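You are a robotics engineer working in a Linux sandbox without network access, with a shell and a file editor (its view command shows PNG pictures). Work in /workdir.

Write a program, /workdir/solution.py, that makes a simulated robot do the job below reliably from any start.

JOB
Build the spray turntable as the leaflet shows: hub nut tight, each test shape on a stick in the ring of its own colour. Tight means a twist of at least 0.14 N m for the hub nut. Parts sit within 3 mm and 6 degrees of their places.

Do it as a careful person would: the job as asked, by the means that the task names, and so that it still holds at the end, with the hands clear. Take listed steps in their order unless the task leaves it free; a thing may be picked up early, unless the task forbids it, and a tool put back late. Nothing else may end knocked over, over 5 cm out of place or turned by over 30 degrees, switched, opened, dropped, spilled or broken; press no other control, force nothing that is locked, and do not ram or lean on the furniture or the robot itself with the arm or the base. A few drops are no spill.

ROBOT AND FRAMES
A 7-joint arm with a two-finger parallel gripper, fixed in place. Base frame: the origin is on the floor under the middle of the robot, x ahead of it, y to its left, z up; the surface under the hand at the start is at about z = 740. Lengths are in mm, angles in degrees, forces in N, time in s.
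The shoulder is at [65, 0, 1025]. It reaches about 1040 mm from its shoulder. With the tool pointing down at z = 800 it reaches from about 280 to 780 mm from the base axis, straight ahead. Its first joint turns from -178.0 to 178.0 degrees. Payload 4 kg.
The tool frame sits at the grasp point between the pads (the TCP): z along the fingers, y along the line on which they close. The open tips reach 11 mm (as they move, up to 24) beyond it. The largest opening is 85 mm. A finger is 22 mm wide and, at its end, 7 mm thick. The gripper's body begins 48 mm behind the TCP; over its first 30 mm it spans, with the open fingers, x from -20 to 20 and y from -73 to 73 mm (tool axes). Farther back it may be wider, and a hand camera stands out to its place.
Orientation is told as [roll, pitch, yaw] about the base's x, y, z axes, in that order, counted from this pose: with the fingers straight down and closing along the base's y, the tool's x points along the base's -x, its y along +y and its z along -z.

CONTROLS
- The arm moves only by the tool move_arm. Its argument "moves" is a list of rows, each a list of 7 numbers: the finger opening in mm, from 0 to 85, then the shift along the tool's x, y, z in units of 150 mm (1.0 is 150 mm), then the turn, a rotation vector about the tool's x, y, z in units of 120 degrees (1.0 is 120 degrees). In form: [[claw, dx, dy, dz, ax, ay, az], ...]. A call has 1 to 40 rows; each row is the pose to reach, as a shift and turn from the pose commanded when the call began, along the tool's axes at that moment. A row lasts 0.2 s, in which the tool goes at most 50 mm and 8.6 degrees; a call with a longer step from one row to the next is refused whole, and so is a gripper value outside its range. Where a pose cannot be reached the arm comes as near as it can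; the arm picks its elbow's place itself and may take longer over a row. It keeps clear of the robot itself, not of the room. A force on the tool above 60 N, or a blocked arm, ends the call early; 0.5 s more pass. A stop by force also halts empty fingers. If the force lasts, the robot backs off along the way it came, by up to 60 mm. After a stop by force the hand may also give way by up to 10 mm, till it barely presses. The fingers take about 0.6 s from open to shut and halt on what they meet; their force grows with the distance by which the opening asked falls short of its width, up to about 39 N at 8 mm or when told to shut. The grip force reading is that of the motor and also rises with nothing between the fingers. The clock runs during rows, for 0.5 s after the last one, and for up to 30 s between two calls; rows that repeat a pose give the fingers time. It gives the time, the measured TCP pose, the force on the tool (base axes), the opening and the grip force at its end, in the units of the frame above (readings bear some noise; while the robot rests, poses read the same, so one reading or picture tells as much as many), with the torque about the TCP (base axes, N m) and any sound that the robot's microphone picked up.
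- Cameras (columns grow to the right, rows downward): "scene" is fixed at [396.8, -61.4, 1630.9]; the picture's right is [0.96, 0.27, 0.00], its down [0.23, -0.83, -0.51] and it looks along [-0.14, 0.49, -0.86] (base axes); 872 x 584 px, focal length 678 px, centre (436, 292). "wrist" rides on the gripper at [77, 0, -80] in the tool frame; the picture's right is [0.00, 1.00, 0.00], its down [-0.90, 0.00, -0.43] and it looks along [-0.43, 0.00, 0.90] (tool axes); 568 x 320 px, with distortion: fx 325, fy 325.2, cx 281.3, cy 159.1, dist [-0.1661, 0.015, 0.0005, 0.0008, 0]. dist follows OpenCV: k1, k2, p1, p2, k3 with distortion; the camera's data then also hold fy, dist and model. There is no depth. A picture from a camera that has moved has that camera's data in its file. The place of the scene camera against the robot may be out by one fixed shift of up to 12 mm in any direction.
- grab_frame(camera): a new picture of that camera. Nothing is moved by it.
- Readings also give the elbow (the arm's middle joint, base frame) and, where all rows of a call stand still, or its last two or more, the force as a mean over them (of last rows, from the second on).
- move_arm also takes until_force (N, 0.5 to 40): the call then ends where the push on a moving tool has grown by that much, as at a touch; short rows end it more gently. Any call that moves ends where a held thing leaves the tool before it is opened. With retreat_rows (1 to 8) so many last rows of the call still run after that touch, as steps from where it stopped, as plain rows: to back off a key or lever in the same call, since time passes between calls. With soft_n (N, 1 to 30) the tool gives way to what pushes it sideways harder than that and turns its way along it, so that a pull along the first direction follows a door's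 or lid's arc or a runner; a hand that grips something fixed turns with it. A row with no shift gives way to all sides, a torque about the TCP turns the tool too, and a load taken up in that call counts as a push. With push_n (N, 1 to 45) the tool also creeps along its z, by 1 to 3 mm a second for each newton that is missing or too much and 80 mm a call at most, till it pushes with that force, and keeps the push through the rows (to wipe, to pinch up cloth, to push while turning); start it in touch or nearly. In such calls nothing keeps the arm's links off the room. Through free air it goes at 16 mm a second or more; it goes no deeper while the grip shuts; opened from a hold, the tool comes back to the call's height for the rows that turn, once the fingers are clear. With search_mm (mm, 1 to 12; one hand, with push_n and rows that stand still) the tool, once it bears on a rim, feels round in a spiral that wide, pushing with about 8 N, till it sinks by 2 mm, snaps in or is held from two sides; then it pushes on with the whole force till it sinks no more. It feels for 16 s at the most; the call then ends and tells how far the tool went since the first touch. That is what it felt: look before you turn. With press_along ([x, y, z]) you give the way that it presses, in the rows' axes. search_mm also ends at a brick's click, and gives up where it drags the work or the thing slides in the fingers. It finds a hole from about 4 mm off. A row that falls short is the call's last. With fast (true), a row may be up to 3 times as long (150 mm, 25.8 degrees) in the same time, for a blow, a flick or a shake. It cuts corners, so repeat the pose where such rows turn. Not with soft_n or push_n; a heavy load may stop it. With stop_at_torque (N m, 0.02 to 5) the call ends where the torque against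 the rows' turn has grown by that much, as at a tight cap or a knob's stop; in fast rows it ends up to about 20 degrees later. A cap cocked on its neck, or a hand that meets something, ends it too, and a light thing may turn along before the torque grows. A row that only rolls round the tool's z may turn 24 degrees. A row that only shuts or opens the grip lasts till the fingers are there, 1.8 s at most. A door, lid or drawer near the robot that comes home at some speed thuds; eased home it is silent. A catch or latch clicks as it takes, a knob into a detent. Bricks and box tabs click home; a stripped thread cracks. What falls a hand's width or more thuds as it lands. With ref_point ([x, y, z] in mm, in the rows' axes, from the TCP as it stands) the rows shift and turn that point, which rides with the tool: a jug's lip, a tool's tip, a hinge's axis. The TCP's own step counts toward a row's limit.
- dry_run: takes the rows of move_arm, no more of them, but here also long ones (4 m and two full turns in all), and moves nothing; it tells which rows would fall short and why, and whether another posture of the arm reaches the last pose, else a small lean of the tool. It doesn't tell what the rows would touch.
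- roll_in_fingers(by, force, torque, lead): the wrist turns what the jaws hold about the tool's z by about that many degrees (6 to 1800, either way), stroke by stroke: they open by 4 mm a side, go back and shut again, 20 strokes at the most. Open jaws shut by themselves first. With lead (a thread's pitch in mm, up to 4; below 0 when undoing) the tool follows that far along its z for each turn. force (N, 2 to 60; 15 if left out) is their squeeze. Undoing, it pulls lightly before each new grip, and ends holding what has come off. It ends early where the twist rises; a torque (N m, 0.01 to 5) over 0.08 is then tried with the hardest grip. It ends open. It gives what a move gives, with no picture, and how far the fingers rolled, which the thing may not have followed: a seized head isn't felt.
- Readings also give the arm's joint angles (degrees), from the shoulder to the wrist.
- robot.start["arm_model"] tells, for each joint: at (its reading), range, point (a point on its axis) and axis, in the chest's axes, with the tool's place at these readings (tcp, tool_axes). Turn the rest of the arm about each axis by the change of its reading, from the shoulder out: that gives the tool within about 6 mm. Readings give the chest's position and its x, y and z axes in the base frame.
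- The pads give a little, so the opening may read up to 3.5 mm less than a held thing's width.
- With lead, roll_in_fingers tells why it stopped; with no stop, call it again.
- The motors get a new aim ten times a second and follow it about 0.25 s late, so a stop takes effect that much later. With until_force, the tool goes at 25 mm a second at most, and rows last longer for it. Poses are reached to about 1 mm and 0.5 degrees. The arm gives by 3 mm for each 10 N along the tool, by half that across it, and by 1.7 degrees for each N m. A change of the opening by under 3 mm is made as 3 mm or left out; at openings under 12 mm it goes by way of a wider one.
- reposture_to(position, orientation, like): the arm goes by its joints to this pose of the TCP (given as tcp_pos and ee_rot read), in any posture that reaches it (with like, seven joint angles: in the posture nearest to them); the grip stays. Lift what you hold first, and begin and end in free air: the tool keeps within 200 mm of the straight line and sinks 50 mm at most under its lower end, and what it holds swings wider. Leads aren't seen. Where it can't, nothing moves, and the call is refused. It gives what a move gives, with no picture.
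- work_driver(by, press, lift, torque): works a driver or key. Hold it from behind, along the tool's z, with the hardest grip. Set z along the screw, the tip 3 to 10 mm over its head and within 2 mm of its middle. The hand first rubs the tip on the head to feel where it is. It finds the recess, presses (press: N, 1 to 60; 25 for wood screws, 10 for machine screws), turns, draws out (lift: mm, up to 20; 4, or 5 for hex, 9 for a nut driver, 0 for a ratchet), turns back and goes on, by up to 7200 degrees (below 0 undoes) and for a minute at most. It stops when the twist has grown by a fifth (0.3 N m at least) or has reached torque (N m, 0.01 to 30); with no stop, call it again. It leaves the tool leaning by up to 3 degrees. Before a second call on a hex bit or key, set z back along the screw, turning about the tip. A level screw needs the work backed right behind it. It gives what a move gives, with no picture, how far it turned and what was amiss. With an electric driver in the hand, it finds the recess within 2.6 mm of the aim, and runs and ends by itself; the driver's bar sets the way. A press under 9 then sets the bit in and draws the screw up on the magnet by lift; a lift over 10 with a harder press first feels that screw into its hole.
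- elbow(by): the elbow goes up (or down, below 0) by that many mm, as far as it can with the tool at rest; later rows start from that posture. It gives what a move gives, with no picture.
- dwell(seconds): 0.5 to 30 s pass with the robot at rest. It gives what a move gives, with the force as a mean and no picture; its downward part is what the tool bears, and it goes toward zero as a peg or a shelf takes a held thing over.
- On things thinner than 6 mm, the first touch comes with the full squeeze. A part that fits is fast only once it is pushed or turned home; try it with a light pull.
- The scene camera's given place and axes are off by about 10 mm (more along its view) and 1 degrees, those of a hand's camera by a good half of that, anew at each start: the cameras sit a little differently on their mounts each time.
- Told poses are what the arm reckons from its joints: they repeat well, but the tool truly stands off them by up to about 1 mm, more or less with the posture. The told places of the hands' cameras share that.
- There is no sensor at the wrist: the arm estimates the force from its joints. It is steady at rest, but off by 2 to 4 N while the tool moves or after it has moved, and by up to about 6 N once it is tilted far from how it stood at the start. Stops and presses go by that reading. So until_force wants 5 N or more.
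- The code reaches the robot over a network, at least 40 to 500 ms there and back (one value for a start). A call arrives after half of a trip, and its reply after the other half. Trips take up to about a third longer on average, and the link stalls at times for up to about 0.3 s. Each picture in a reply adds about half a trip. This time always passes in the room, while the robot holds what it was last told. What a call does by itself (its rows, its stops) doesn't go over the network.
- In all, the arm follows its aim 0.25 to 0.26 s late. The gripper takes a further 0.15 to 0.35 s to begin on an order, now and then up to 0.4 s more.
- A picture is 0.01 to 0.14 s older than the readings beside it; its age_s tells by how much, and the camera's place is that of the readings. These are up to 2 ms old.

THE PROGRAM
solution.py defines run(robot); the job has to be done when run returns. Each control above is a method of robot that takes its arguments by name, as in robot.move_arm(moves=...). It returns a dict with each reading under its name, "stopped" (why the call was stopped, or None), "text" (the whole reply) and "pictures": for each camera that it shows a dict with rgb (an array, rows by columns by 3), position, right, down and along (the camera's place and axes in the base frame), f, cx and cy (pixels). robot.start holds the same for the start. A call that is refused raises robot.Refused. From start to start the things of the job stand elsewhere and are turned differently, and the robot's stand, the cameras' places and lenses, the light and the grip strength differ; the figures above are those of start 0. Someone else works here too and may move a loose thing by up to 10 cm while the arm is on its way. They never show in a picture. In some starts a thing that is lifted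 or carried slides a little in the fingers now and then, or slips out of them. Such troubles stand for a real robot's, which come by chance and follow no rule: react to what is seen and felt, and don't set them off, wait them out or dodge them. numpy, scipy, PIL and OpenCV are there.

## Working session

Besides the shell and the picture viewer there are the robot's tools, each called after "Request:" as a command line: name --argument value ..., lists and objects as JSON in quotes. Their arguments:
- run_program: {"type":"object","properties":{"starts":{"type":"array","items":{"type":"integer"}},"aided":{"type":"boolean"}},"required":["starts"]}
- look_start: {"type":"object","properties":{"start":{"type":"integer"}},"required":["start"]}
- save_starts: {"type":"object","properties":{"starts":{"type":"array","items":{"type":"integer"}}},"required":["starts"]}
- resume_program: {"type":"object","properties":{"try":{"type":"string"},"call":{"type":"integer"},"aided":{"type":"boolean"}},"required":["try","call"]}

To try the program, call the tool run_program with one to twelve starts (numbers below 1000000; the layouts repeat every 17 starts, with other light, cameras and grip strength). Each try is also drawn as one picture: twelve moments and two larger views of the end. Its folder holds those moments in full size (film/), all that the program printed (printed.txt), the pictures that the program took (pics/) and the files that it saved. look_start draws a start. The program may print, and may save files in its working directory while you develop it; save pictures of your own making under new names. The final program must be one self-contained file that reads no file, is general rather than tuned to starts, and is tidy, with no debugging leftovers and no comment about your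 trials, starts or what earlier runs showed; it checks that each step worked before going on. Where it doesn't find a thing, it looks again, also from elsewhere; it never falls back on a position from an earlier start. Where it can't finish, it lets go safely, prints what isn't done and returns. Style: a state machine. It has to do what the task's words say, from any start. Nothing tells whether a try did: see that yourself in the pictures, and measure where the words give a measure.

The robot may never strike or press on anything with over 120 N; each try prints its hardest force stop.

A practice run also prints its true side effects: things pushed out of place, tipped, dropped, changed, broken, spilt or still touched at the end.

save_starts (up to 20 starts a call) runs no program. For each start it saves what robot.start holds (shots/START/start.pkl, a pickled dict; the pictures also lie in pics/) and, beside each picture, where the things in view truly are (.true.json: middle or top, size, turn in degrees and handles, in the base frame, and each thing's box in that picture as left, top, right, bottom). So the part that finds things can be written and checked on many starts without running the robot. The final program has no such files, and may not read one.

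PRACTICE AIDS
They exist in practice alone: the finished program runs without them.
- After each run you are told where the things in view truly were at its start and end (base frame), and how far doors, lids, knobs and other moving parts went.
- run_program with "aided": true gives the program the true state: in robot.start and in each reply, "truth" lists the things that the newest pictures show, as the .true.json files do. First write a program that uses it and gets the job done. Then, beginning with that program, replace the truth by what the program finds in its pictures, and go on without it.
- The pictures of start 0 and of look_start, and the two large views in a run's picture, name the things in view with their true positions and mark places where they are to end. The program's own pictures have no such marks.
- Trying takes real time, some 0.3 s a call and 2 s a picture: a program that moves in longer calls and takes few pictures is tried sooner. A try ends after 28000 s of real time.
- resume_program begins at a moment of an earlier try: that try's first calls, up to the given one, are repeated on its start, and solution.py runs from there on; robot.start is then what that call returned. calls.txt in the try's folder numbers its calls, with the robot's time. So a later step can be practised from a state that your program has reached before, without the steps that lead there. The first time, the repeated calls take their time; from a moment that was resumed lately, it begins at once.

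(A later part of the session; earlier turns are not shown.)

Request:
run_program --starts '[34,37,38,40,43,45,46,48,49,50]' --aided true

```text
start 34: the program ran to its end; ended at 1405 s after 479 calls; force stops 0; side effects: none; picture: runs/044_start34/film.png
truly, at the start (base frame, mm): thrust bearing middle [72.0, 580.0, 752.0], turned 160.0 degrees; platter middle [20.0, 799.0, 764.0], turned -157.0 degrees; washer middle [-39.0, 576.0, 755.0], turned -45.0 degrees; holding stick middle [407.0, 425.0, 785.0], turned -45.0 degrees; test shape middle [521.0, 214.0, 763.0], turned -15.0 degrees; holding stick middle [446.0, 386.0, 785.0], turned -45.0 degrees; test shape middle [410.0, 225.0, 763.0], turned 50.0 degrees; holding stick middle [485.0, 347.0, 785.0], turned -45.0 degrees; test shape middle [438.0, 175.0, 763.0], turned -139.0 degrees; holding stick middle [524.0, 308.0, 785.0], turned -45.0 degrees; test shape middle [453.0, 467.0, 763.0], turned -67.0 degrees; hub nut middle [117.0, 655.0, 754.0], turned -51.0 degrees; turntable foot middle [218.0, 501.0, 786.0], turned -45.0 degrees; turntable board middle [211.0, 494.0, 750.0], turned -45.0 degrees; turntable leaflet middle [534.0, 659.0, 873.0], turned -38.0 degrees; ink middle [624.0, 207.0, 777.0], turned -45.0 degrees
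truly, at the end (base frame, mm): platter middle [218.0, 501.0, 793.0], turned -49.0 degrees; washer middle [218.0, 500.0, 814.0], turned -157.0 degrees; holding stick middle [279.0, 496.0, 820.0], turned -17.0 degrees; test shape middle [154.0, 505.0, 860.0], turned -94.0 degrees; holding stick middle [222.0, 563.0, 817.0], turned -18.0 degrees; test shape middle [210.0, 439.0, 862.0], turned -4.0 degrees; holding stick middle [155.0, 505.0, 815.0], turned -18.0 degrees; test shape middle [277.0, 496.0, 864.0], turned 86.0 degrees; holding stick middle [212.0, 439.0, 817.0], turned -4.0 degrees; test shape middle [220.0, 563.0, 862.0], turned 176.0 degrees; hub nut middle [218.0, 501.0, 824.0], turned -67.0 degrees; turntable board middle [211.0, 494.0, 750.0], turned -45.0 degrees; turntable leaflet middle [534.0, 659.0, 873.0], turned -38.0 degrees
The turntable is built.

start 37: the program ran to its end; ended at 1383 s after 490 calls; force stops 0; side effects: none; picture: runs/044_start37/film.png
truly, at the start (base frame, mm): thrust bearing middle [177.0, 499.0, 752.0], turned -136.0 degrees; platter middle [225.0, 690.0, 764.0], turned -137.0 degrees; washer middle [67.0, 612.0, 755.0], turned -45.0 degrees; holding stick middle [513.0, 460.0, 785.0], turned -45.0 degrees; test shape middle [427.0, 305.0, 763.0], turned -121.0 degrees; holding stick middle [552.0, 421.0, 785.0], turned -45.0 degrees; test shape middle [590.0, 195.0, 757.0], turned -16.0 degrees; holding stick middle [591.0, 382.0, 785.0], turned -45.0 degrees; test shape middle [612.0, 457.0, 763.0], turned -57.0 degrees; holding stick middle [630.0, 343.0, 785.0], turned -45.0 degrees; test shape middle [334.0, 359.0, 763.0], turned -117.0 degrees; hub nut middle [60.0, 774.0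, 754.0], turned -84.0 degrees
truly, at the end (base frame, mm): platter middle [324.0, 536.0, 793.0], turned -49.0 degrees; washer middle [324.0, 536.0, 814.0], turned 61.0 degrees; holding stick middle [384.0, 532.0, 820.0], turned -32.0 degrees; test shape middle [259.0, 540.0, 860.0], turned -93.0 degrees; holding stick middle [327.0, 598.0, 817.0], turned -18.0 degrees; test shape middle [317.0, 475.0, 862.0], turned -3.0 degrees; holding stick middle [261.0, 540.0, 815.0], turned -3.0 degrees; test shape middle [383.0, 533.0, 864.0], turned 87.0 degrees; holding stick middle [319.0, 474.0, 818.0], turned -18.0 degrees; test shape middle [325.0, 598.0, 862.0], turned 177.0 degrees; hub nut middle [324.0, 536.0, 824.0], turned -164.0 degrees; turntable foot middle [324.0, 536.0, 786.0], turned -45.0 degrees; turntable board middle [317.0, 529.0, 750.0], turned -45.0 degrees
The turntable is built.

start 38: the program ran to its end; ended at 1555 s after 1475 calls; force stops 0; side effects: none; picture: runs/044_start38/film.png
truly, at the start (base frame, mm): thrust bearing middle [470.0, 644.0, 752.0], turned 109.0 degrees; platter middle [665.0, 723.0, 764.0], turned 88.0 degrees; washer middle [480.0, 585.0, 755.0], turned -90.0 degrees; holding stick middle [688.0, 163.0, 785.0], turned -90.0 degrees; test shape middle [627.0, -23.0, 763.0], turned 38.0 degrees; holding stick middle [688.0, 108.0, 785.0], turned -90.0 degrees; test shape middle [588.0, 81.0, 763.0], turned -174.0 degrees; holding stick middle [688.0, 53.0, 785.0], turned -90.0 degrees; test shape middle [629.0, 174.0, 763.0], turned -64.0 degrees; holding stick middle [688.0, -2.0, 785.0], turned -90.0 degrees; test shape middle [766.0, 78.0, 763.0], turned 26.0 degrees; hub nut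 middle [552.0, 485.0, 754.0], turned -110.0 degrees; ink middle [688.0, -145.0, 777.0], turned -90.0 degrees; thinner middle [693.0, -215.0, 777.0], turned -90.0 degrees; fixative middle [758.0, -180.0, 777.0], turned -90.0 degrees; folded white t-shirt middle [553.0, -359.0, 771.0], turned -89.0 degrees
truly, at the end (base frame, mm): thrust bearing middle [470.0, 644.0, 752.0], turned 109.0 degrees; platter middle [665.0, 723.0, 764.0], turned 88.0 degrees; washer middle [480.0, 585.0, 755.0], turned -90.0 degrees; holding stick middle [688.0, 163.0, 785.0], turned -90.0 degrees; test shape middle [627.0, -23.0, 763.0], turned 38.0 degrees; holding stick middle [688.0, 108.0, 785.0], turned -90.0 degrees; test shape middle [588.0, 81.0, 763.0], turned -174.0 degrees; holding stick middle [688.0, 53.0, 785.0], turned -90.0 degrees; test shape middle [629.0, 174.0, 763.0], turned -64.0 degrees; holding stick middle [688.0, -2.0, 785.0], turned -90.0 degrees; test shape middle [766.0, 78.0, 763.0], turned 26.0 degrees; hub nut middle [552.0, 485.0, 754.0], turned -110.0 degrees; turntable board middle [598.0, 350.0, 750.0], turned -90.0 degrees; turntable foot middle [608.0, 350.0, 786.0], turned -90.0 degrees
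Start: the camera cannot get over the foot
Start: the camera cannot get over the foot
Start: the camera cannot get over the foot
Start: the camera cannot get over the foot
Start: the camera cannot get over the foot
Start: the camera cannot get over the foot
Start: the camera cannot get over the foot
Start: the camera cannot get over the foot
Start: the camera cannot get over the foot
Start: the camera cannot get over the foot
Start: the camera cannot get over the foot
Start: the camera cannot get over the foot
Start: the camera cannot get over the foot
Start: the camera cannot get over the foot
Start: the camera cannot get over the foot
Start: the camera cannot get over the foot
Start: the camera cannot get over the foot
Start: the camera cannot get over the foot
Start: the camera cannot get over the foot
Start: the camera cannot get over the foot
Start: the camera cannot get over the foot
Start: the camera cannot get over the foot
Start: the camera cannot get over the foot
Start: the camera cannot get over the foot
Start: the camera cannot get over the foot
Start: the camera cannot get over the foot
Start: the camera cannot get over the foot
Start: the camera cannot get over the foot
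Start: the camera cannot get over the foot
Start: the camera cannot get over the foot
Not done: thrust bearing, platter, washer, hub nut, stick for the green ring, stick for the blue ring, stick for the red ring, stick for the yellow ring, green shape, blue shape, red shape, yellow shape

start 40: the program ran to its end; ended at 2873 s after 869 calls; force stops 0; side effects: none; picture: runs/044_start40/film.png
truly, at the start (base frame, mm): thrust bearing middle [219.0, 524.0, 752.0], turned -57.0 degrees; platter middle [193.0, 876.0, 764.0], turned 57.0 degrees; washer middle [103.0, 647.0, 755.0], turned -45.0 degrees; holding stick middle [548.0, 495.0, 785.0], turned -45.0 degrees; test shape middle [614.0, 245.0, 763.0], turned 87.0 degrees; holding stick middle [587.0, 456.0, 785.0], turned -45.0 degrees; test shape middle [595.0, 369.0, 763.0], turned 18.0 degrees; holding stick middle [626.0, 418.0, 785.0], turned -45.0 degrees; test shape middle [773.0, 345.0, 757.0], turned -149.0 degrees; holding stick middle [665.0, 379.0, 785.0], turned -45.0 degrees; test shape middle [492.0, 485.0, 763.0], turned 133.0 degrees; hub nut middle [177.0, 657.0, 754.0], turned 5.0 degrees; turntable board middle [352.0, 564.0, 750.0], turned -45.0 degrees; turntable foot middle [359.0, 571.0, 786.0], turned -45.0 degrees; ink middle [766.0, 278.0, 777.0], turned -45.0 degrees
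truly, at the end (base frame, mm): platter middle [360.0, 571.0, 793.0], turned -49.0 degrees; holding stick middle [420.0, 567.0, 820.0], turned -33.0 degrees; test shape middle [295.0, 577.0, 859.0], turned -94.0 degrees; holding stick middle [363.0, 634.0, 817.0], turned -35.0 degrees; test shape middle [352.0, 510.0, 862.0], turned -4.0 degrees; holding stick middle [297.0, 577.0, 815.0], turned -4.0 degrees; test shape middle [418.0, 567.0, 864.0], turned 87.0 degrees; holding stick middle [354.0, 510.0, 818.0], turned -23.0 degrees; test shape middle [361.0, 634.0, 862.0], turned 176.0 degrees; hub nut middle [359.0, 571.0, 824.0], turned -9.0 degrees; turntable foot middle [359.0, 571.0, 786.0], turned -45.0 degrees; turntable board middle [352.0, 564.0, 750.0], turned -45.0 degrees; turntable leaflet middle [640.0, 756.0, 873.0], turned -41.0 degrees
truly, parts that move: brown carton right top flap turns from 90 (shut) to 0 (open) degrees: -0 at the start, -0 to -0 on the way, -0 at the end; brown carton right bottom flap turns from 90 (shut) to 0 (open) degrees: -0 at the start, -0 to -0 on the way, -0 at the end; brown carton right wall turns from 90 (shut) to 0 (open) degrees: 2 at the start, 2 to 2 on the way, 2 at the end
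yellow shape: there is no way to it
The turntable is built.

start 43: the program ran to its end; ended at 1856 s after 640 calls; force stops 0; side effects: none; picture: runs/044_start43/film.png
truly, at the start (base frame, mm): thrust bearing middle [255.0, 366.0, 752.0], turned 149.0 degrees; platter middle [144.0, 712.0, 764.0], turned 138.0 degrees; washer middle [32.0, 576.0, 755.0], turned -45.0 degrees; holding stick middle [478.0, 425.0, 785.0], turned -45.0 degrees; test shape middle [634.0, 364.0, 763.0], turned -52.0 degrees; holding stick middle [517.0, 386.0, 785.0], turned -45.0 degrees; test shape middle [453.0, 489.0, 763.0], turned 29.0 degrees; holding stick middle [555.0, 347.0, 785.0], turned -45.0 degrees; test shape middle [402.0, 389.0, 763.0], turned -28.0 degrees; holding stick middle [594.0, 308.0, 785.0], turned -45.0 degrees; test shape middle [580.0, 110.0, 754.0], turned -169.0 degrees; hub nut middle [-100.0, 640.0, 754.0], turned 158.0 degrees; turntable foot middle [289.0, 501.0, 786.0], turned -45.0 degrees; turntable board middle [281.0, 494.0, 750.0], turned -45.0 degrees
truly, at the end (base frame, mm): platter middle [289.0, 501.0, 793.0], turned -47.0 degrees; washer middle [289.0, 500.0, 814.0], turned 115.0 degrees; holding stick middle [350.0, 498.0, 820.0], turned -15.0 degrees; test shape middle [224.0, 503.0, 860.0], turned -92.0 degrees; holding stick middle [290.0, 563.0, 817.0], turned -44.0 degrees; test shape middle [283.0, 439.0, 862.0], turned -2.0 degrees; holding stick middle [225.0, 503.0, 815.0], turned -3.0 degrees; test shape middle [348.0, 499.0, 864.0], turned 88.0 degrees; holding stick middle [285.0, 439.0, 817.0], turned -9.0 degrees; test shape middle [288.0, 563.0, 862.0], turned 178.0 degrees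; hub nut middle [289.0, 501.0, 824.0], turned 115.0 degrees; turntable foot middle [289.0, 501.0, 786.0], turned -45.0 degrees; turntable board middle [281.0, 494.0, 750.0], turned -45.0 degrees; turntable leaflet middle [575.0, 677.0, 873.0], turned -47.0 degrees
truly, parts that move: brown carton right bottom flap turns from 90 (shut) to 0 (open) degrees: -0 at the start, -0 to -0 on the way, -0 at the end; brown carton right wall turns from 90 (shut) to 0 (open) degrees: 2 at the start, 2 to 2 on the way, 2 at the end; brown carton back bottom flap turns from 90 (shut) to 0 (open) degrees: 0 at the start, 0 to 0 on the way, 0 at the end
washer: the arm was stopped on its way
washer: the fingers did not get hold of it
The turntable is built.

start 45: the program ran to its end; ended at 1700 s after 576 calls; force stops 0; side effects: none; picture: runs/044_start45/film.png
truly, at the start (base frame, mm): thrust bearing middle [319.0, 439.0, 751.0], turned 2.0 degrees; platter middle [535.0, 539.0, 764.0], turned -97.0 degrees; washer middle [380.0, 585.0, 755.0], turned -90.0 degrees; holding stick middle [588.0, 163.0, 785.0], turned -90.0 degrees; test shape middle [650.0, 199.0, 763.0], turned 33.0 degrees; holding stick middle [588.0, 108.0, 785.0], turned -90.0 degrees; test shape middle [401.0, 219.0, 763.0], turned 88.0 degrees; holding stick middle [588.0, 53.0, 785.0], turned -90.0 degrees; test shape middle [473.0, -67.0, 763.0], turned 67.0 degrees; holding stick middle [588.0, -2.0, 785.0], turned -90.0 degrees; test shape middle [424.0, 65.0, 763.0], turned -75.0 degrees; hub nut middle [364.0, 715.0, 754.0], turned 98.0 degrees
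truly, at the end (base frame, mm): platter middle [508.0, 350.0, 793.0], turned -93.0 degrees; washer middle [508.0, 351.0, 814.0], turned 172.0 degrees; holding stick middle [548.0, 305.0, 820.0], turned -78.0 degrees; test shape middle [465.0, 399.0, 860.0], turned -138.0 degrees; holding stick middle [553.0, 392.0, 817.0], turned -64.0 degrees; test shape middle [459.0, 312.0, 862.0], turned -48.0 degrees; holding stick middle [466.0, 397.0, 815.0], turned -74.0 degrees; test shape middle [547.0, 307.0, 864.0], turned 42.0 degrees; holding stick middle [460.0, 310.0, 818.0], turned -69.0 degrees; test shape middle [552.0, 394.0, 862.0], turned 132.0 degrees; hub nut middle [508.0, 350.0, 824.0], turned 82.0 degrees; turntable board middle [498.0, 350.0, 750.0], turned -90.0 degrees; turntable leaflet middle [810.0, 310.0, 873.0], turned -90.0 degrees
truly, parts that move: brown carton right bottom flap turns from 90 (shut) to 0 (open) degrees: -0 at the start, -0 to -0 on the way, -0 at the end; brown carton right wall turns from 90 (shut) to 0 (open) degrees: 2 at the start, 2 to 2 on the way, 2 at the end
The turntable is built.

start 46: the program ran to its end; ended at 1854 s after 610 calls; force stops 0; side effects: none; picture: runs/044_start46/film.png
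truly, at the start (base frame, mm): thrust bearing middle [451.0, 692.0, 752.0], turned -6.0 degrees; platter middle [641.0, 539.0, 764.0], turned 21.0 degrees; washer middle [480.0, 535.0, 755.0], turned -90.0 degrees; holding stick middle [688.0, 113.0, 785.0], turned -90.0 degrees; test shape middle [542.0, -129.0, 757.0], turned -118.0 degrees; holding stick middle [688.0, 58.0, 785.0], turned -90.0 degrees; test shape middle [714.0, 176.0, 763.0], turned -29.0 degrees; holding stick middle [688.0, 3.0, 785.0], turned -90.0 degrees; test shape middle [576.0, 111.0, 763.0], turned 14.0 degrees; holding stick middle [688.0, -52.0, 785.0], turned -90.0 degrees; test shape middle [525.0, 37.0, 763.0], turned 138.0 degrees; hub nut middle [488.0, 372.0, 754.0], turned 91.0 degrees; ink middle [688.0, -195.0, 777.0], turned -90.0 degrees; thinner middle [693.0, -265.0, 777.0], turned -90.0 degrees; fixative middle [758.0, -230.0, 777.0], turned -90.0 degrees; folded white t-shirt middle [553.0, -409.0, 771.0], turned -89.0 degrees
truly, at the end (base frame, mm): platter middle [608.0, 300.0, 793.0], turned -91.0 degrees; washer middle [608.0, 300.0, 814.0], turned 73.0 degrees; holding stick middle [650.0, 256.0, 820.0], turned -76.0 degrees; test shape middle [563.0, 348.0, 860.0], turned -137.0 degrees; holding stick middle [652.0, 344.0, 817.0], turned -61.0 degrees; test shape middle [561.0, 260.0, 862.0], turned -46.0 degrees; holding stick middle [564.0, 346.0, 815.0], turned -50.0 degrees; test shape middle [648.0, 258.0, 864.0], turned 43.0 degrees; holding stick middle [562.0, 259.0, 817.0], turned -77.0 degrees; test shape middle [651.0, 345.0, 862.0], turned 134.0 degrees; hub nut middle [608.0, 300.0, 824.0], turned 73.0 degrees; turntable foot middle [608.0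, 300.0, 786.0], turned -90.0 degrees; turntable board middle [598.0, 300.0, 750.0], turned -90.0 degrees; turntable leaflet middle [919.0, 390.0, 873.0], turned -84.0 degrees
truly, parts that move: brown carton right bottom flap turns from 90 (shut) to 0 (open) degrees: -0 at the start, -0 to -0 on the way, -0 at the end; brown carton right wall turns from 90 (shut) to 0 (open) degrees: 2 at the start, 2 to 2 on the way, 2 at the end; brown carton back wall turns from 90 (shut) to 0 (open) degrees: 178 at the start, 178 to 178 on the way, 178 at the end
The turntable is built.

start 48: the program ran to its end; ended at 1675 s after 582 calls; force stops 0; side effects: none; picture: runs/044_start48/film.png
truly, at the start (base frame, mm): thrust bearing middle [114.0, 513.0, 752.0], turned -164.0 degrees; platter middle [110.0, 712.0, 764.0], turned -43.0 degrees; washer middle [-4.0, 612.0, 755.0], turned -45.0 degrees; holding stick middle [442.0, 460.0, 785.0], turned -45.0 degrees; test shape middle [427.0, 530.0, 763.0], turned 12.0 degrees; holding stick middle [481.0, 421.0, 785.0], turned -45.0 degrees; test shape middle [449.0, 199.0, 763.0], turned -112.0 degrees; holding stick middle [520.0, 382.0, 785.0], turned -45.0 degrees; test shape middle [594.0, 246.0, 757.0], turned -154.0 degrees; holding stick middle [559.0, 343.0, 785.0], turned -45.0 degrees; test shape middle [583.0, 458.0, 757.0], turned 82.0 degrees; hub nut middle [-97.0, 655.0, 754.0], turned -45.0 degrees; turntable foot middle [253.0, 536.0, 786.0], turned -45.0 degrees; turntable board middle [246.0, 529.0, 750.0], turned -45.0 degrees
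truly, at the end (base frame, mm): platter middle [253.0, 536.0, 793.0], turned -48.0 degrees; washer middle [253.0, 535.0, 814.0], turned -162.0 degrees; holding stick middle [314.0, 533.0, 820.0], turned -37.0 degrees; test shape middle [188.0, 540.0, 860.0], turned -93.0 degrees; holding stick middle [256.0, 598.0, 817.0], turned -18.0 degrees; test shape middle [246.0, 474.0, 862.0], turned -4.0 degrees; holding stick middle [190.0, 540.0, 815.0], turned -24.0 degrees; test shape middle [312.0, 533.0, 864.0], turned 87.0 degrees; holding stick middle [248.0, 474.0, 817.0], turned -3.0 degrees; test shape middle [254.0, 598.0, 862.0], turned 177.0 degrees; hub nut middle [253.0, 536.0, 824.0], turned -72.0 degrees; turntable board middle [246.0, 529.0, 750.0], turned -45.0 degrees; turntable leaflet middle [463.0, 727.0, 873.0], turned -44.0 degrees
green shape: there is no way to its place
The turntable is built.

start 49: the program ran to its end; ended at 2419 s after 840 calls; force stops 0; side effects: none; picture: runs/044_start49/film.png
truly, at the start (base frame, mm): thrust bearing middle [136.0, 392.0, 752.0], turned -31.0 degrees; platter middle [94.0, 844.0, 764.0], turned -137.0 degrees; washer middle [-4.0, 612.0, 755.0], turned -45.0 degrees; holding stick middle [442.0, 460.0, 785.0], turned -45.0 degrees; test shape middle [329.0, 400.0, 763.0], turned 56.0 degrees; holding stick middle [481.0, 421.0, 785.0], turned -45.0 degrees; test shape middle [567.0, 263.0, 763.0], turned -121.0 degrees; holding stick middle [520.0, 382.0, 785.0], turned -45.0 degrees; test shape middle [588.0, 424.0, 763.0], turned 157.0 degrees; holding stick middle [559.0, 343.0, 785.0], turned -45.0 degrees; test shape middle [400.0, 258.0, 763.0], turned -86.0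 degrees; hub nut middle [-5.0, 750.0, 754.0], turned -14.0 degrees; turntable foot middle [253.0, 536.0, 786.0], turned -45.0 degrees; turntable board middle [246.0, 529.0, 750.0], turned -45.0 degrees
truly, at the end (base frame, mm): platter middle [253.0, 536.0, 793.0], turned -49.0 degrees; washer middle [253.0, 536.0, 814.0], turned 137.0 degrees; holding stick middle [314.0, 531.0, 820.0], turned -32.0 degrees; test shape middle [189.0, 541.0, 860.0], turned -94.0 degrees; holding stick middle [257.0, 598.0, 817.0], turned -21.0 degrees; test shape middle [245.0, 475.0, 862.0], turned -4.0 degrees; holding stick middle [190.0, 541.0, 815.0], turned -19.0 degrees; test shape middle [312.0, 531.0, 864.0], turned 86.0 degrees; holding stick middle [247.0, 474.0, 817.0], turned -4.0 degrees; test shape middle [255.0, 598.0, 862.0], turned 176.0 degrees; hub nut middle [253.0, 536.0, 824.0], turned 47.0 degrees; turntable board middle [246.0, 529.0, 750.0], turned -45.0 degrees; turntable leaflet middle [442.0, 839.0, 873.0], turned -50.0 degrees
green shape: it could not be lifted
The turntable is built.

start 50: the program ran to its end; ended at 1438 s after 488 calls; force stops 0; side effects: none; picture: runs/044_start50/film.png
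truly, at the start (base frame, mm): thrust bearing middle [190.0, 349.0, 752.0], turned -77.0 degrees; platter middle [-28.0, 791.0, 764.0], turned -62.0 degrees; washer middle [-74.0, 612.0, 755.0], turned -45.0 degrees; holding stick middle [372.0, 460.0, 785.0], turned -45.0 degrees; test shape middle [404.0, 168.0, 763.0], turned 114.0 degrees; holding stick middle [410.0, 421.0, 785.0], turned -45.0 degrees; test shape middle [281.0, 431.0, 763.0], turned -168.0 degrees; holding stick middle [449.0, 382.0, 785.0], turned -45.0 degrees; test shape middle [480.0, 442.0, 763.0], turned 155.0 degrees; holding stick middle [488.0, 343.0, 785.0], turned -45.0 degrees; test shape middle [515.0, 254.0, 757.0], turned 98.0 degrees; hub nut middle [68.0, 465.0, 754.0], turned 124.0 degrees; turntable foot middle [182.0, 536.0, 786.0], turned -45.0 degrees; turntable board middle [175.0, 529.0, 750.0], turned -45.0 degrees
truly, at the end (base frame, mm): platter middle [183.0, 536.0, 793.0], turned -48.0 degrees; washer middle [182.0, 536.0, 814.0], turned -157.0 degrees; holding stick middle [243.0, 532.0, 820.0], turned -31.0 degrees; test shape middle [118.0, 540.0, 860.0], turned -93.0 degrees; holding stick middle [185.0, 598.0, 817.0], turned -19.0 degrees; test shape middle [176.0, 474.0, 862.0], turned -3.0 degrees; holding stick middle [119.0, 539.0, 815.0], turned -3.0 degrees; test shape middle [242.0, 532.0, 864.0], turned 87.0 degrees; holding stick middle [178.0, 474.0, 817.0], turned -16.0 degrees; test shape middle [183.0, 598.0, 862.0], turned 177.0 degrees; hub nut middle [182.0, 536.0, 824.0], turned 113.0 degrees; turntable foot middle [182.0, 536.0, 786.0], turned -45.0 degrees; turntable board middle [175.0, 529.0, 750.0], turned -45.0 degrees; turntable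 leaflet middle [385.0, 821.0, 873.0], turned -57.0 degrees
The turntable is built.
```

```bash
cd /workdir; python summ.py 044
```

```text
34(0) t=1398 The turntable is built. | picks {} {'SEARCH': 1} slips 0 body 0 rep 0 stop 0 real 1412 s
      final: 0.8 mm 1.2 deg ; 0.9 mm 1.0 deg ; 0.6 mm 1.6 deg ; 1.0 mm 1.5 deg | true tilts [2, 2, 2, 3]
37(3) t=1376 The turntable is built. | picks {'hub nut': 2, 'red shape': 2} {} slips 0 body 0 rep 0 stop 0 real 1358 s
      final: 1.0 mm 3.1 deg ; 0.6 mm 1.2 deg ; 0.7 mm 1.8 deg ; 1.1 mm 0.9 deg | true tilts [2, 2, 2, 3]
38(4) t=1549 Not done: thrust bearing, platter, washer, hub nut, stick fo | picks {} {'RECOVER': 29} slips 0 body 0 rep 0 stop 722 real 956 s
      30 Start: the camera cannot get over the foot
40(6) t=2865 The turntable is built. | picks {'green shape': 3, 'red shape': 5, 'yellow shape': 6} {'SEARCH': 3, 'MAKE_ROOM': 2, 'RECOVER': 1} slips 0 body 0 rep 0 stop 0 real 2606 s
      1 yellow shape: there is no way to it
      final: 0.6 mm 2.5 deg ; 0.7 mm 4.2 deg ; 0.2 mm 1.9 deg ; 0.1 mm 1.3 deg | true tilts [2, 2, 2, 2]
43(9) t=1850 The turntable is built. | picks {'washer': 3, 'blue shape': 4, 'yellow shape': 2} {'RECOVER': 2, 'SEARCH': 2} slips 2 body 0 rep 0 stop 2 real 1880 s
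      1 washer: the arm was stopped on its way
      1 washer: the fingers did not get hold of it
      final: 0.7 mm 1.6 deg ; 0.7 mm 1.7 deg ; 0.8 mm 2.3 deg ; 0.9 mm 0.6 deg | true tilts [2, 2, 2, 2]
45(11) t=1694 The turntable is built. | picks {'hub nut': 2, 'yellow shape': 5} {} slips 0 body 0 rep 0 stop 0 real 1639 s
      final: 1.5 mm 0.8 deg ; 1.0 mm 1.8 deg ; 1.5 mm 1.1 deg ; 2.1 mm 1.4 deg | true tilts [2, 2, 2, 3]
46(12) t=1848 The turntable is built. | picks {'green shape': 2, 'red shape': 2, 'yellow shape': 4} {'SEARCH': 1} slips 0 body 0 rep 0 stop 0 real 1746 s
      final: 0.8 mm 4.1 deg ; 0.6 mm 3.4 deg ; 1.2 mm 3.2 deg ; 1.3 mm 0.3 deg | true tilts [2, 2, 2, 3]
48(14) t=1669 The turntable is built. | picks {'green shape': 3, 'red shape': 2, 'yellow shape': 2} {'RECOVER': 1, 'SEARCH': 1} slips 0 body 0 rep 0 stop 0 real 1673 s
      1 green shape: there is no way to its place
      final: 0.8 mm 4.9 deg ; 0.5 mm 2.0 deg ; 0.5 mm 2.5 deg ; 0.9 mm 1.6 deg | true tilts [2, 2, 2, 3]
49(15) t=2412 The turntable is built. | picks {'hub nut': 5, 'green shape': 7, 'red shape': 2, 'yellow shape': 3} {'RECOVER': 1, 'SEARCH': 2} slips 1 body 0 rep 0 stop 1 real 2348 s
      1 green shape: it could not be lifted
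      final: 0.7 mm 1.5 deg ; 0.7 mm 0.5 deg ; 0.5 mm 1.7 deg ; 1.1 mm 1.3 deg | true tilts [2, 2, 2, 2]
50(16) t=1432 The turntable is built. | picks {} {} slips 0 body 0 rep 0 stop 0 real 1382 s
      final: 0.3 mm 4.7 deg ; 0.4 mm 1.9 deg ; 0.6 mm 2.0 deg ; 0.7 mm 1.6 deg | true tilts [2, 2, 2, 2]
```

```bash
cd /workdir && ls && ls runs | tail -30 && head -c 5000 runs/044_start38/log.txt && echo ... && head -20 runs/044_start38/joints.txt
```

```text
arm2.py
build.sh
collect.py
dev.py
drops.py
explore_lib.py
fitshape.py
lib.py
lst.py
mont.py
pics
pr.sh
rs.py
runs
shots
solution.py
src
start0
stickset.py
story.py
summ.py
sv.py
t1.py
t10.py
t11.py
t2.py
t3.py
t4.py
t5.py
t6.py
t7.py
t8.py
t9.py
tplan.py
tpush.py
tsearch.py
v
vis.py
031_start8
032_start14
033_start14
034_start14
035_start14
036_start0
036_start11
036_start12
036_start3
036_start4
036_start5
036_start6
036_start9
037_start0
038_start0
039_start0
040_start4
041_start11
042_start6
043_start3
044_start34
044_start37
044_start38
044_start40
044_start43
044_start45
044_start46
044_start48
044_start49
044_start50
[0] ORIENT   (view 0)
[0] SURVEY   (view 1)
  elbow [-31.1, 36.4, -53.7, 82.0, 29.5, 76.3, 155.9] > [-18.0, 29.3, -28.1, 82.5, 14.1, 71.6, 168.6] 2.1 [0.1 0.3 0.1] None
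  STOP None ['joint angles: [-17.7, 75.2, -120.2, 83.9, 86.4, 117.4, 175.4]', 'out of reach, approached as far as the arm can: row 13 (row 13: joint 6, 7 at its end (1 is at the shoulder); short by 4.0 mm and 2.0 degrees)'] to [ 589.9  278.5 1025. ] (array([  0.5, -20.4,   0. ]), np.float64(-214.8113311281864))
  elbow [-17.7, 75.2, -120.2, 83.9, 86.4, 117.4, 175.4] > [-17.6, 75.1, -120.0, 83.9, 86.3, 117.3, 175.4] 0.9000000000000004 [0.  0.2 0. ] None
  STOP None ['joint angles: [-17.6, 75.0, -120.0, 84.1, 86.2, 117.3, 175.0]', 'out of reach, approached as far as the arm can: row 3 (row 3: joint 6, 7 at its end (1 is at the shoulder); short by 11.0 mm and 6.0 degrees)'] to [ 599.9  348.8 1040.7] (array([  0.7, -25.5,   0. ]), np.float64(-178.51416391023304))
  elbow [-17.6, 75.0, -120.0, 84.1, 86.2, 117.3, 175.0] > [-17.6, 75.0, -120.0, 84.1, 86.2, 117.3, 175.1] 0.9000000000000004 [ 0.2  0.2 -0.2] None
  STOP None ['joint angles: [-17.6, 75.0, -120.1, 84.3, 86.0, 117.2, 175.3]', 'out of reach, approached as far as the arm can: row 3 (row 3: joint 6, 7 at its end (1 is at the shoulder); short by 11.0 mm and 6.0 degrees)'] to [ 599.9  348.8 1040.7] (array([  0.7, -25.5,   0. ]), np.float64(-178.51416391023304))
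  elbow [-17.6, 75.0, -120.1, 84.3, 86.0, 117.2, 175.3] > [-17.6, 75.0, -120.1, 84.3, 86.0, 117.3, 175.3] 0.9000000000000004 [0. 0. 0.] None
  STOP None ['joint angles: [-17.5, 75.0, -120.0, 84.3, 86.0, 117.2, 175.1]', 'out of reach, approached as far as the arm can: row 3 (row 3: joint 6, 7 at its end (1 is at the shoulder); short by 11.0 mm and 6.0 degrees)'] to [ 599.9  348.8 1040.7] (array([  0.7, -25.5,   0. ]), np.float64(-178.51416391023304))
  elbow [-17.5, 75.0, -120.0, 84.3, 86.0, 117.2, 175.1] > [-17.5, 75.0, -120.0, 84.3, 86.0, 117.2, 175.1] 1.0 [ 0.1 -0.1  0.1] None
  STOP None ['joint angles: [-17.3, 74.8, -119.8, 84.5, 86.1, 117.3, 175.4]', 'out of reach, approached as far as the arm can: row 3 (row 3: joint 6, 7 at its end (1 is at the shoulder); short by 12.0 mm and 6.0 degrees)'] to [ 599.9  348.8 1040.7] (array([  0.7, -25.5,   0. ]), np.float64(-178.51416391023304))
  elbow [-17.3, 74.8, -119.8, 84.5, 86.1, 117.3, 175.4] > [-17.3, 74.9, -119.8, 84.5, 86.1, 117.3, 175.4] 0.9000000000000004 [0. 0. 0.] None
  STOP None ['joint angles: [-17.2, 74.8, -119.7, 84.5, 86.0, 117.3, 175.3]', 'out of reach, approached as far as the arm can: row 3 (row 3: joint 6, 7 at its end (1 is at the shoulder); short by 12.0 mm and 6.0 degrees)'] to [ 599.9  348.8 1040.7] (array([  0.7, -25.5,   0. ]), np.float64(-178.51416391023304))
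  elbow [-17.2, 74.8, -119.7, 84.5, 86.0, 117.3, 175.3] > [-17.2, 74.8, -119.7, 84.5, 86.0, 117.3, 175.3] 0.8999999999999986 [ 0.  -0.1  0.1] None
  STOP None ['joint angles: [-17.1, 74.8, -119.7, 84.5, 86.0, 117.2, 175.1]', 'out of reach, approached as far as the arm can: row 3 (row 3: joint 6, 7 at its end (1 is at the shoulder); short by 13.0 mm and 6.0 degrees)'] to [ 626.4  364.5 1042.2] (array([ -2. , -20.3,   0. ]), np.float64(-177.19071846116418))
  elbow [-17.1, 74.8, -119.7, 84.5, 86.0, 117.2, 175.1] > [-17.1, 74.8, -119.7, 84.5, 86.0, 117.3, 175.2] 0.9000000000000021 [ 0.  -0.1  0.1] None
  STOP None ['joint angles: [-17.0, 74.8, -119.7, 84.6, 85.9, 117.2, 175.5]', 'out of reach, approached as far as the arm can: row 3 (row 3: joint 6, 7 at its end (1 is at the shoulder); short by 13.0 mm and 6.0 degrees)'] to [ 626.4  364.5 1042.2] (array([ -2. , -20.3,   0. ]), np.float64(-177.19071846116418))
  elbow [-17.0, 74.8, -119.7, 84.6, 85.9, 117.2, 175.5] > [-17.0, 74.8, -119.7, 84.6, 85.9, 117.2, 175.5] 0.8999999999999986 [0.  0.  0.3] None
  STOP None ['joint angles: [-17.0, 74.7, -119.7, 84.8, 85.8, 117.2, 175.3]', 'out of reach, approached as far as the arm can: row 3 (row 3: joint 6, 7 at its end (1 is at the shoulder); short by 12.0 mm and 6.0 degrees)'] to [ 607.3  378.  1040.1] (array([ -4.2, -24.1,   0. ]), np.float64(-175.9095806538687))
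  elbow [-17.0, 74.7, -119.7, 84.8, 85.8, 117.2, 175.3] > [-17.0, 74.7, -119.7, 84.8, 85.8, 117.2, 175.3] 1.0 [ 0.1 -0.1  0.1] None
  STOP None ['joint angles: [-17.0, 74.7, -119.8, 85.1, 85.6, 117.1, 175.4]', 'out of reach, approached as far as the arm can: row 3 (row 3: joint 6, 7 at its end (1 is at the shoulder); short by 12.0 mm and 6.0 degrees)'] to [ 607.3  378.  1040.1] (array([ -4.2, -24.1,   0. ]), np.float64(-175.9095806538687))
  elbow [-17.0, 74.7, -119.8, 85.1, 85.6, 117.1, 175.4] > [-17.0, 74.7, -119.8, 85.0, 85.6, 117.1, 175.4] 0.8999999999999986 [ 0.  -0.1  0.2] None
  STOP None ['joint angles: [-16.8, 74.6, -119.5, 85.2, 85.7, 117.2, 175.7]', 'out of reach, approached as far as the arm can: row 3 (row 3: joint 6, 7 at its end (1 is at the shoulder); short by 11.0 mm and 6.0 degrees)'] to [ 584.   374.3 1037.3] (array([ -3.6, -28.6,   0. ]), n...
2 elbow -18.0 29.3 -28.1 82.5 14.1 71.6 168.6
3 move_arm -17.7 75.2 -120.2 83.9 86.4 117.4 175.4
4 elbow -17.6 75.1 -120.0 83.9 86.3 117.3 175.4
5 move_arm -17.6 75.0 -120.0 84.1 86.2 117.3 175.0
6 elbow -17.6 75.0 -120.0 84.1 86.2 117.3 175.1
7 move_arm -17.6 75.0 -120.1 84.3 86.0 117.2 175.3
8 elbow -17.6 75.0 -120.1 84.3 86.0 117.3 175.3
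9 move_arm -17.5 75.0 -120.0 84.3 86.0 117.2 175.1
10 elbow -17.5 75.0 -120.0 84.3 86.0 117.2 175.1
11 move_arm -17.3 74.8 -119.8 84.5 86.1 117.3 175.4
12 elbow -17.3 74.9 -119.8 84.5 86.1 117.3 175.4
13 move_arm -17.2 74.8 -119.7 84.5 86.0 117.3 175.3
14 elbow -17.2 74.8 -119.7 84.5 86.0 117.3 175.3
15 move_arm -17.1 74.8 -119.7 84.5 86.0 117.2 175.1
16 elbow -17.1 74.8 -119.7 84.5 86.0 117.3 175.2
17 move_arm -17.0 74.8 -119.7 84.6 85.9 117.2 175.5
18 elbow -17.0 74.8 -119.7 84.6 85.9 117.2 175.5
19 move_arm -17.0 74.7 -119.7 84.8 85.8 117.2 175.3
20 elbow -17.0 74.7 -119.7 84.8 85.8 117.2 175.3
21 move_arm -17.0 74.7 -119.8 85.1 85.6 117.1 175.4
```

```bash
cd /workdir && cat src/a_base.py && wc -l src/*.py
```

```text
"""Builds the spray turntable.

The scene camera finds the board, the wrist camera is calibrated on the foot, and every part is then
measured by fitting its outline to close views. Lengths are in mm, angles in degrees, poses 4 x 4.
"""
from dataclasses import dataclass, field
from functools import lru_cache, partial
from itertools import chain, islice, product

import cv2
import numpy as np
from scipy.interpolate import PchipInterpolator
from scipy.ndimage import binary_opening, gaussian_filter1d, map_coordinates
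from scipy.optimize import least_squares
from scipy.spatial import cKDTree
from scipy.spatial.transform import Rotation

X, Y, Z = np.eye(3)
DOWN = np.diag([-1.0, 1.0, -1.0, 1.0])
TABLE = 740.0


class Trouble(Exception):
    """A step did not work."""


def require(condition, complaint):
    if not condition:
        raise Trouble(complaint)


# ---------------------------------------------------------------- geometry

def shift(p):
    T = np.eye(4)
    T[:3, 3] = p
    return T


def turn(vector):
    T = np.eye(4)
    T[:3, :3] = cv2.Rodrigues(np.radians(np.asarray(vector, float)))[0]
    return T


def turn_of(T):
    return Rotation.from_matrix(T[:3, :3]).as_rotvec(degrees=True)


def inv(T):
    return np.linalg.inv(T)


def put(T, points):
    return points @ T[:3, :3].T + T[:3, 3]


def spot(T):
    return T[:3, 3]


def moved_to(T, p):
    return shift(p - spot(T)) @ T


def turn_about(point, vector):
    return shift(point) @ turn(vector) @ shift(-point)


def flat(v):
    return v * (1, 1, 0)


def norm(v):
    return np.linalg.norm(v, axis=-1)


def unit(v):
    return v / np.maximum(norm(v), 1e-9)[..., None]


def wrap(angle):
    return (angle + 180) % 360 - 180


def bearing_of(v):
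    return np.degrees(np.arctan2(v[1], v[0]))


def angle_between(a, b):
    return np.degrees(np.arccos(np.clip(unit(a) @ unit(b), -1, 1)))


def swing(a, b):
    """The least turn that takes direction a to direction b."""
    return turn(unit(np.cross(a, b)) * angle_between(a, b))


def tilt_of(T):
    return angle_between(T[:3, 2], Z)


def pairwise(items):
    return zip(items, items[1:])


def circle(radius, z=0.0, count=72):
    a = np.arange(count) * 2 * np.pi / count
    return np.c_[radius * np.cos(a), radius * np.sin(a), np.full(count, z)]


def box(low, high, pitch=np.inf):
    """Points on the faces of a box."""
    axes = [np.linspace(a, b, max(1, int(np.ceil((b - a) / pitch))) + 1) for a, b in zip(low, high)]
    points = np.stack(np.meshgrid(*axes), -1).reshape(-1, 3)
    return points[(np.isclose(points, low) | np.isclose(points, high)).any(1)]


# ---------------------------------------------------------------- the arm

SHOULDER = np.array([60.0, 0.0, 1024.8])
UPPER_ARM, FOREARM, WRIST_TO_TCP = 420.75, 314.3, 309.5


def wrist_of(tool):
    return spot(tool) - WRIST_TO_TCP * tool[:3, 2]


def reachable(tool):
    """Whether the arm takes this pose with its elbow up and ahead, clear of its own mast and with every joint off its ends."""
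    w = wrist_of(tool) - SHOULDER
    bend = (w @ w - UPPER_ARM ** 2 - FOREARM ** 2) / (2 * UPPER_ARM * FOREARM)
    if not (-0.7 < bend < 0.98 and -90 < bearing_of(w) < 110):
        return False
    bend = np.arccos(bend)
    pitch = angle_between(w, Z) - bearing_of((UPPER_ARM + FOREARM * np.cos(bend), FOREARM * np.sin(bend)))
    M = (turn(bearing_of(w) * Z) @ turn((pitch + np.degrees(bend)) * Y)).T @ tool
    twist, fold, roll = bearing_of(M[:2, 2]), angle_between(M[:3, 2], Z), bearing_of([M[2, 0], -M[2, 1]])
    return pitch > 6 and abs(twist) < 100 and 14 < fold < 112 and abs(roll) < 160


def lean_and_yaw(tool):
    """The tool's attitude as a lean from straight down and a yaw within half a turn of the wrist's middle."""
    lean = swing(-Z, tool[:3, 2])
    middle = bearing_of(wrist_of(tool) - SHOULDER) - 180
    return turn_of(lean), middle + wrap(bearing_of((lean.T @ tool @ DOWN)[:2, 0]) - middle)


def between(start, end, step=35.0, straight=True):
    """Poses from start to end; the TCP goes straight, or else the wrist does, which keeps it within reach."""
    (lean0, yaw0), (lean1, yaw1) = lean_and_yaw(start), lean_and_yaw(end)
    lever = 0.0 if straight else WRIST_TO_TCP
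    p0, p1 = (spot(T) - lever * T[:3, 2] for T in (start, end))
    length = norm(p1 - p0) + lever * np.radians(norm(lean1 - lean0))
    count = int(np.ceil(max(1, length / step, (norm(lean1 - lean0) + abs(yaw1 - yaw0)) / 7)))
    poses = []
    for k in np.arange(1, count + 1) / count:
        T = turn(lean0 + k * (lean1 - lean0)) @ turn((yaw0 + k * (yaw1 - yaw0)) * Z) @ DOWN
        poses.append(shift(p0 + k * (p1 - p0) + lever * T[:3, 2]) @ T)
    return poses


def raised(tool, z):
    """The pose lifted to a height, and drawn toward the robot as far as its reach demands."""
    tool = shift(max(0.0, z - tool[2, 3]) * Z) @ tool
    w = wrist_of(tool) - SHOULDER
    excess = norm(w[:2]) - np.sqrt(max(728.0 ** 2 - w[2] ** 2, 0))
    return shift(-max(excess, 0) * unit(flat(w))) @ tool


def home(bearing, z):
    """An easy pose high above the work."""
    return shift(flat(SHOULDER)) @ turn(bearing * Z) @ shift((430, 0, z)) @ turn(180 * Z) @ DOWN


def tip_reach(opening):
    """How far the fingertips stand out beyond the TCP."""
    return np.sqrt(57.15 ** 2 - (opening / 2 - 5.3) ** 2) - 32.4


def finger_boxes(opening):
    tip, inner = tip_reach(opening), opening / 2
    parts = [(11, inner, inner + 7.5, tip - 8, tip), (11, inner, inner + 14, tip - 38, tip - 8),
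             (20, inner, inner + 31, tip - 62, tip - 38), (20, 12, max(inner + 31, 65), -95, tip - 62)]
    return [((-x, min(s * a, s * b), low), (x, max(s * a, s * b), high)) for x, a, b, low, high in parts for s in (-1, 1)]


HAND_BODY = np.vstack([box((62, -17, -118), (100, 17, -75), 8), box((35, -50, -175), (80, 50, -135), 12),
                       box((-58, -18, -125), (-38, 18, -75), 8), box((-24, -40, -90), (24, 40, -48), 8)]
                      + [circle(42 if z > -140 else 50, z, 28) for z in range(-90, -370, -20)])


@lru_cache(maxsize=64)
def hand_points(*openings):
    fingers = [box(low, high, 4 if high[2] > -10 else 8) for opening in openings for low, high in finger_boxes(opening)]
    return np.vstack([HAND_BODY] + fingers)


class Arm:
    """Moves the tool along lists of poses. Rows count from the commanded pose, which a Kalman filter keeps track of."""

    def __init__(self, robot):
        self.robot = robot
        self.opening = 85.0
        self.take(robot.start)
        self.restart()

    def take(self, reply):
        self.reply = reply
        self.width = reply["width"]
        self.tool = shift(reply["tcp_pos"])
        self.tool[:3, :3] = Rotation.from_euler("xyz", reply["ee_rot"], degrees=True).as_matrix()
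        self.tool = self.tool @ DOWN

    def restart(self):
        self.aim = self.tool.copy()
        self.doubt = np.diag([1.0] * 3 + [0.3] * 3) ** 2

    def correct(self, travel):
        spread = np.eye(6)
        spread[:3, 3:] = np.radians(np.cross(np.eye(3), travel)).T
        self.doubt = spread @ self.doubt @ spread.T + np.diag([0.05] * 3 + [0.01] * 3) ** 2
        gain = self.doubt @ np.linalg.inv(self.doubt + np.diag([0.5] * 3 + [0.2] * 3) ** 2)
        change = gain @ np.r_[spot(self.tool) - spot(self.aim), turn_of(self.tool @ self.aim.T)]
        self.doubt -= gain @ self.doubt
        self.aim = moved_to(turn(change[3:]) @ self.aim, spot(self.aim) + change[:3])

    def follow(self, poses, free=True, swings=2, **options):
        """Returns whether the last pose was reached. With free, nothing is expected to push the tool off its aim.
        Where the robot's own mast is in the way, the elbow swings aside a few times."""
        poses = list(poses) + [poses[-1]]
        while poses:
            steps = [inv(self.aim) @ T for T in poses[:40]]
            steps = steps[:next((k for k, T in enumerate(steps) if norm(turn_of(T)) > 150), 40)]
            rows = [[float(v) for v in (self.opening, *spot(T) / 150, *turn_of(T) / 120)] for T in steps]
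            self.take(self.robot.move_arm(moves=rows, **options))
            end = poses[len(steps) - 1]
            travel = spot(end) - spot(self.aim)
            if "robot's body" in self.reply["text"] and swings:
                dev_log('  BODY', self.reply['stopped'], self.reply['joint angles'])  #DEV
                for by in (250, -25):
                    self.take(self.robot.elbow(by=by))
                    dev_log('   elbow', self.reply['joint angles'], self.reply['stopped'])  #DEV
                self.restart()
                reached = np.argmin([norm(spot(T) - spot(self.aim)) + 4 * norm(turn_of(inv(self.aim) @ T)) for T in poses[:len(steps)]])
                return self.follow(between(self.aim, poses[reached], 5) + poses[reached + 1:], free, swings - 1, **options)
            if self.reply["stopped"] and "until_force" in options and norm(turn_of(steps[-1])) < 3:
                along = unit(travel)
                self.aim = shift(along * (along @ (spot(self.tool) - spot(self.aim)))) @ self.aim
                self.doubt[:3, :3] += np.outer(along, along) + 0.05 * np.eye(3)
                return False
            if self.reply["stopped"] or "out of reach" in self.reply["text"]:
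                dev_log('  STOP', self.reply['stopped'], [l for l in self.reply['text'].split('\n') if 'reach' in l or 'joint angles' in l], 'to', spot(end), lean_and_yaw(end))  #DEV
                self.restart()
                return False
            self.aim, poses = end, poses[len(steps):]
            if free and norm(travel) > 8:
                self.correct(travel)
        return True

    def line(self, end, step=35.0, **options):
        return self.follow(between(self.aim, end, step), **options)

    def feel(self, end, step=5.0, force=9.0):
        """A straight move that ends at a touch, which counts only when felt twice at one place. Returns the way left."""
        left = np.inf
        while not self.line(end, step, free=False, until_force=force):
            before, left = left, norm(spot(end) - spot(self.aim))
            if before - left < 0.8:
                return left
            step = min(step, 1.5)
        return 0.0

    def drag(self, end):
        """Brings something heavy to a place, by aiming beyond it as far as the arm gives, and then eases off."""
        for _ in range(4):
            if not self.line(shift(flat(spot(end) - spot(self.tool))) @ self.aim, 5, free=False, until_force=35):
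                break
            dev_log('  drag', spot(self.tool) - spot(end), self.reply['wrist_force'])  #DEV
        self.line(moved_to(self.aim, flat(spot(self.tool)) + end[2, 3] * Z), 5, free=False)
        dev_log('  eased', spot(self.tool) - spot(end), self.reply['wrist_force'])  #DEV

    def sort_joints(self):
        """Brings the elbow back up once it has wandered sideways and, high above the work, the wrist once it has flipped over."""
        if abs(self.reply["joint angles"][2]) > 35:
            before = self.reply  #DEV
            self.take(self.robot.elbow(by=250))
            dev_log('  elbow', before['joint angles'], '>', self.reply['joint angles'], self.reply['t'] - before['t'], np.subtract(self.reply['tcp_pos'], before['tcp_pos']), self.reply['stopped'])  #DEV
        if self.reply["joint angles"][5] < -10:
            self.follow(between(self.aim, raised(self.aim, 1060), straight=False))
            for bearing, z in product((np.clip(bearing_of(spot(self.aim) - SHOULDER), -10, 70), 30), (1060, 1150)):
                try:
                    self.take(self.robot.reposture_to(position=spot(home(bearing, z)).tolist(), orientation=[0, 0, float(bearing) - 180],
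                                                      like=[float(bearing), 20, 0, 90, 0, 70, 0]))
                    dev_log('  REPOSTURE', self.reply['joint angles'], self.reply['stopped'])  #DEV
                    return self.restart()
                except self.robot.Refused as refusal:
                    print(f"The wrist stays flipped: {refusal}")

    def grip(self, opening):
        self.opening = float(np.clip(opening, 0, 85))
        self.follow([self.aim] * 4, free=False)
        return self.width
  303 src/a_base.py
  156 src/b_view.py
  153 src/c_parts.py
  127 src/d_fit.py
  184 src/e_world.py
  172 src/f_find.py
  228 src/g_cell.py
  483 src/h_job.py
 1806 total
```

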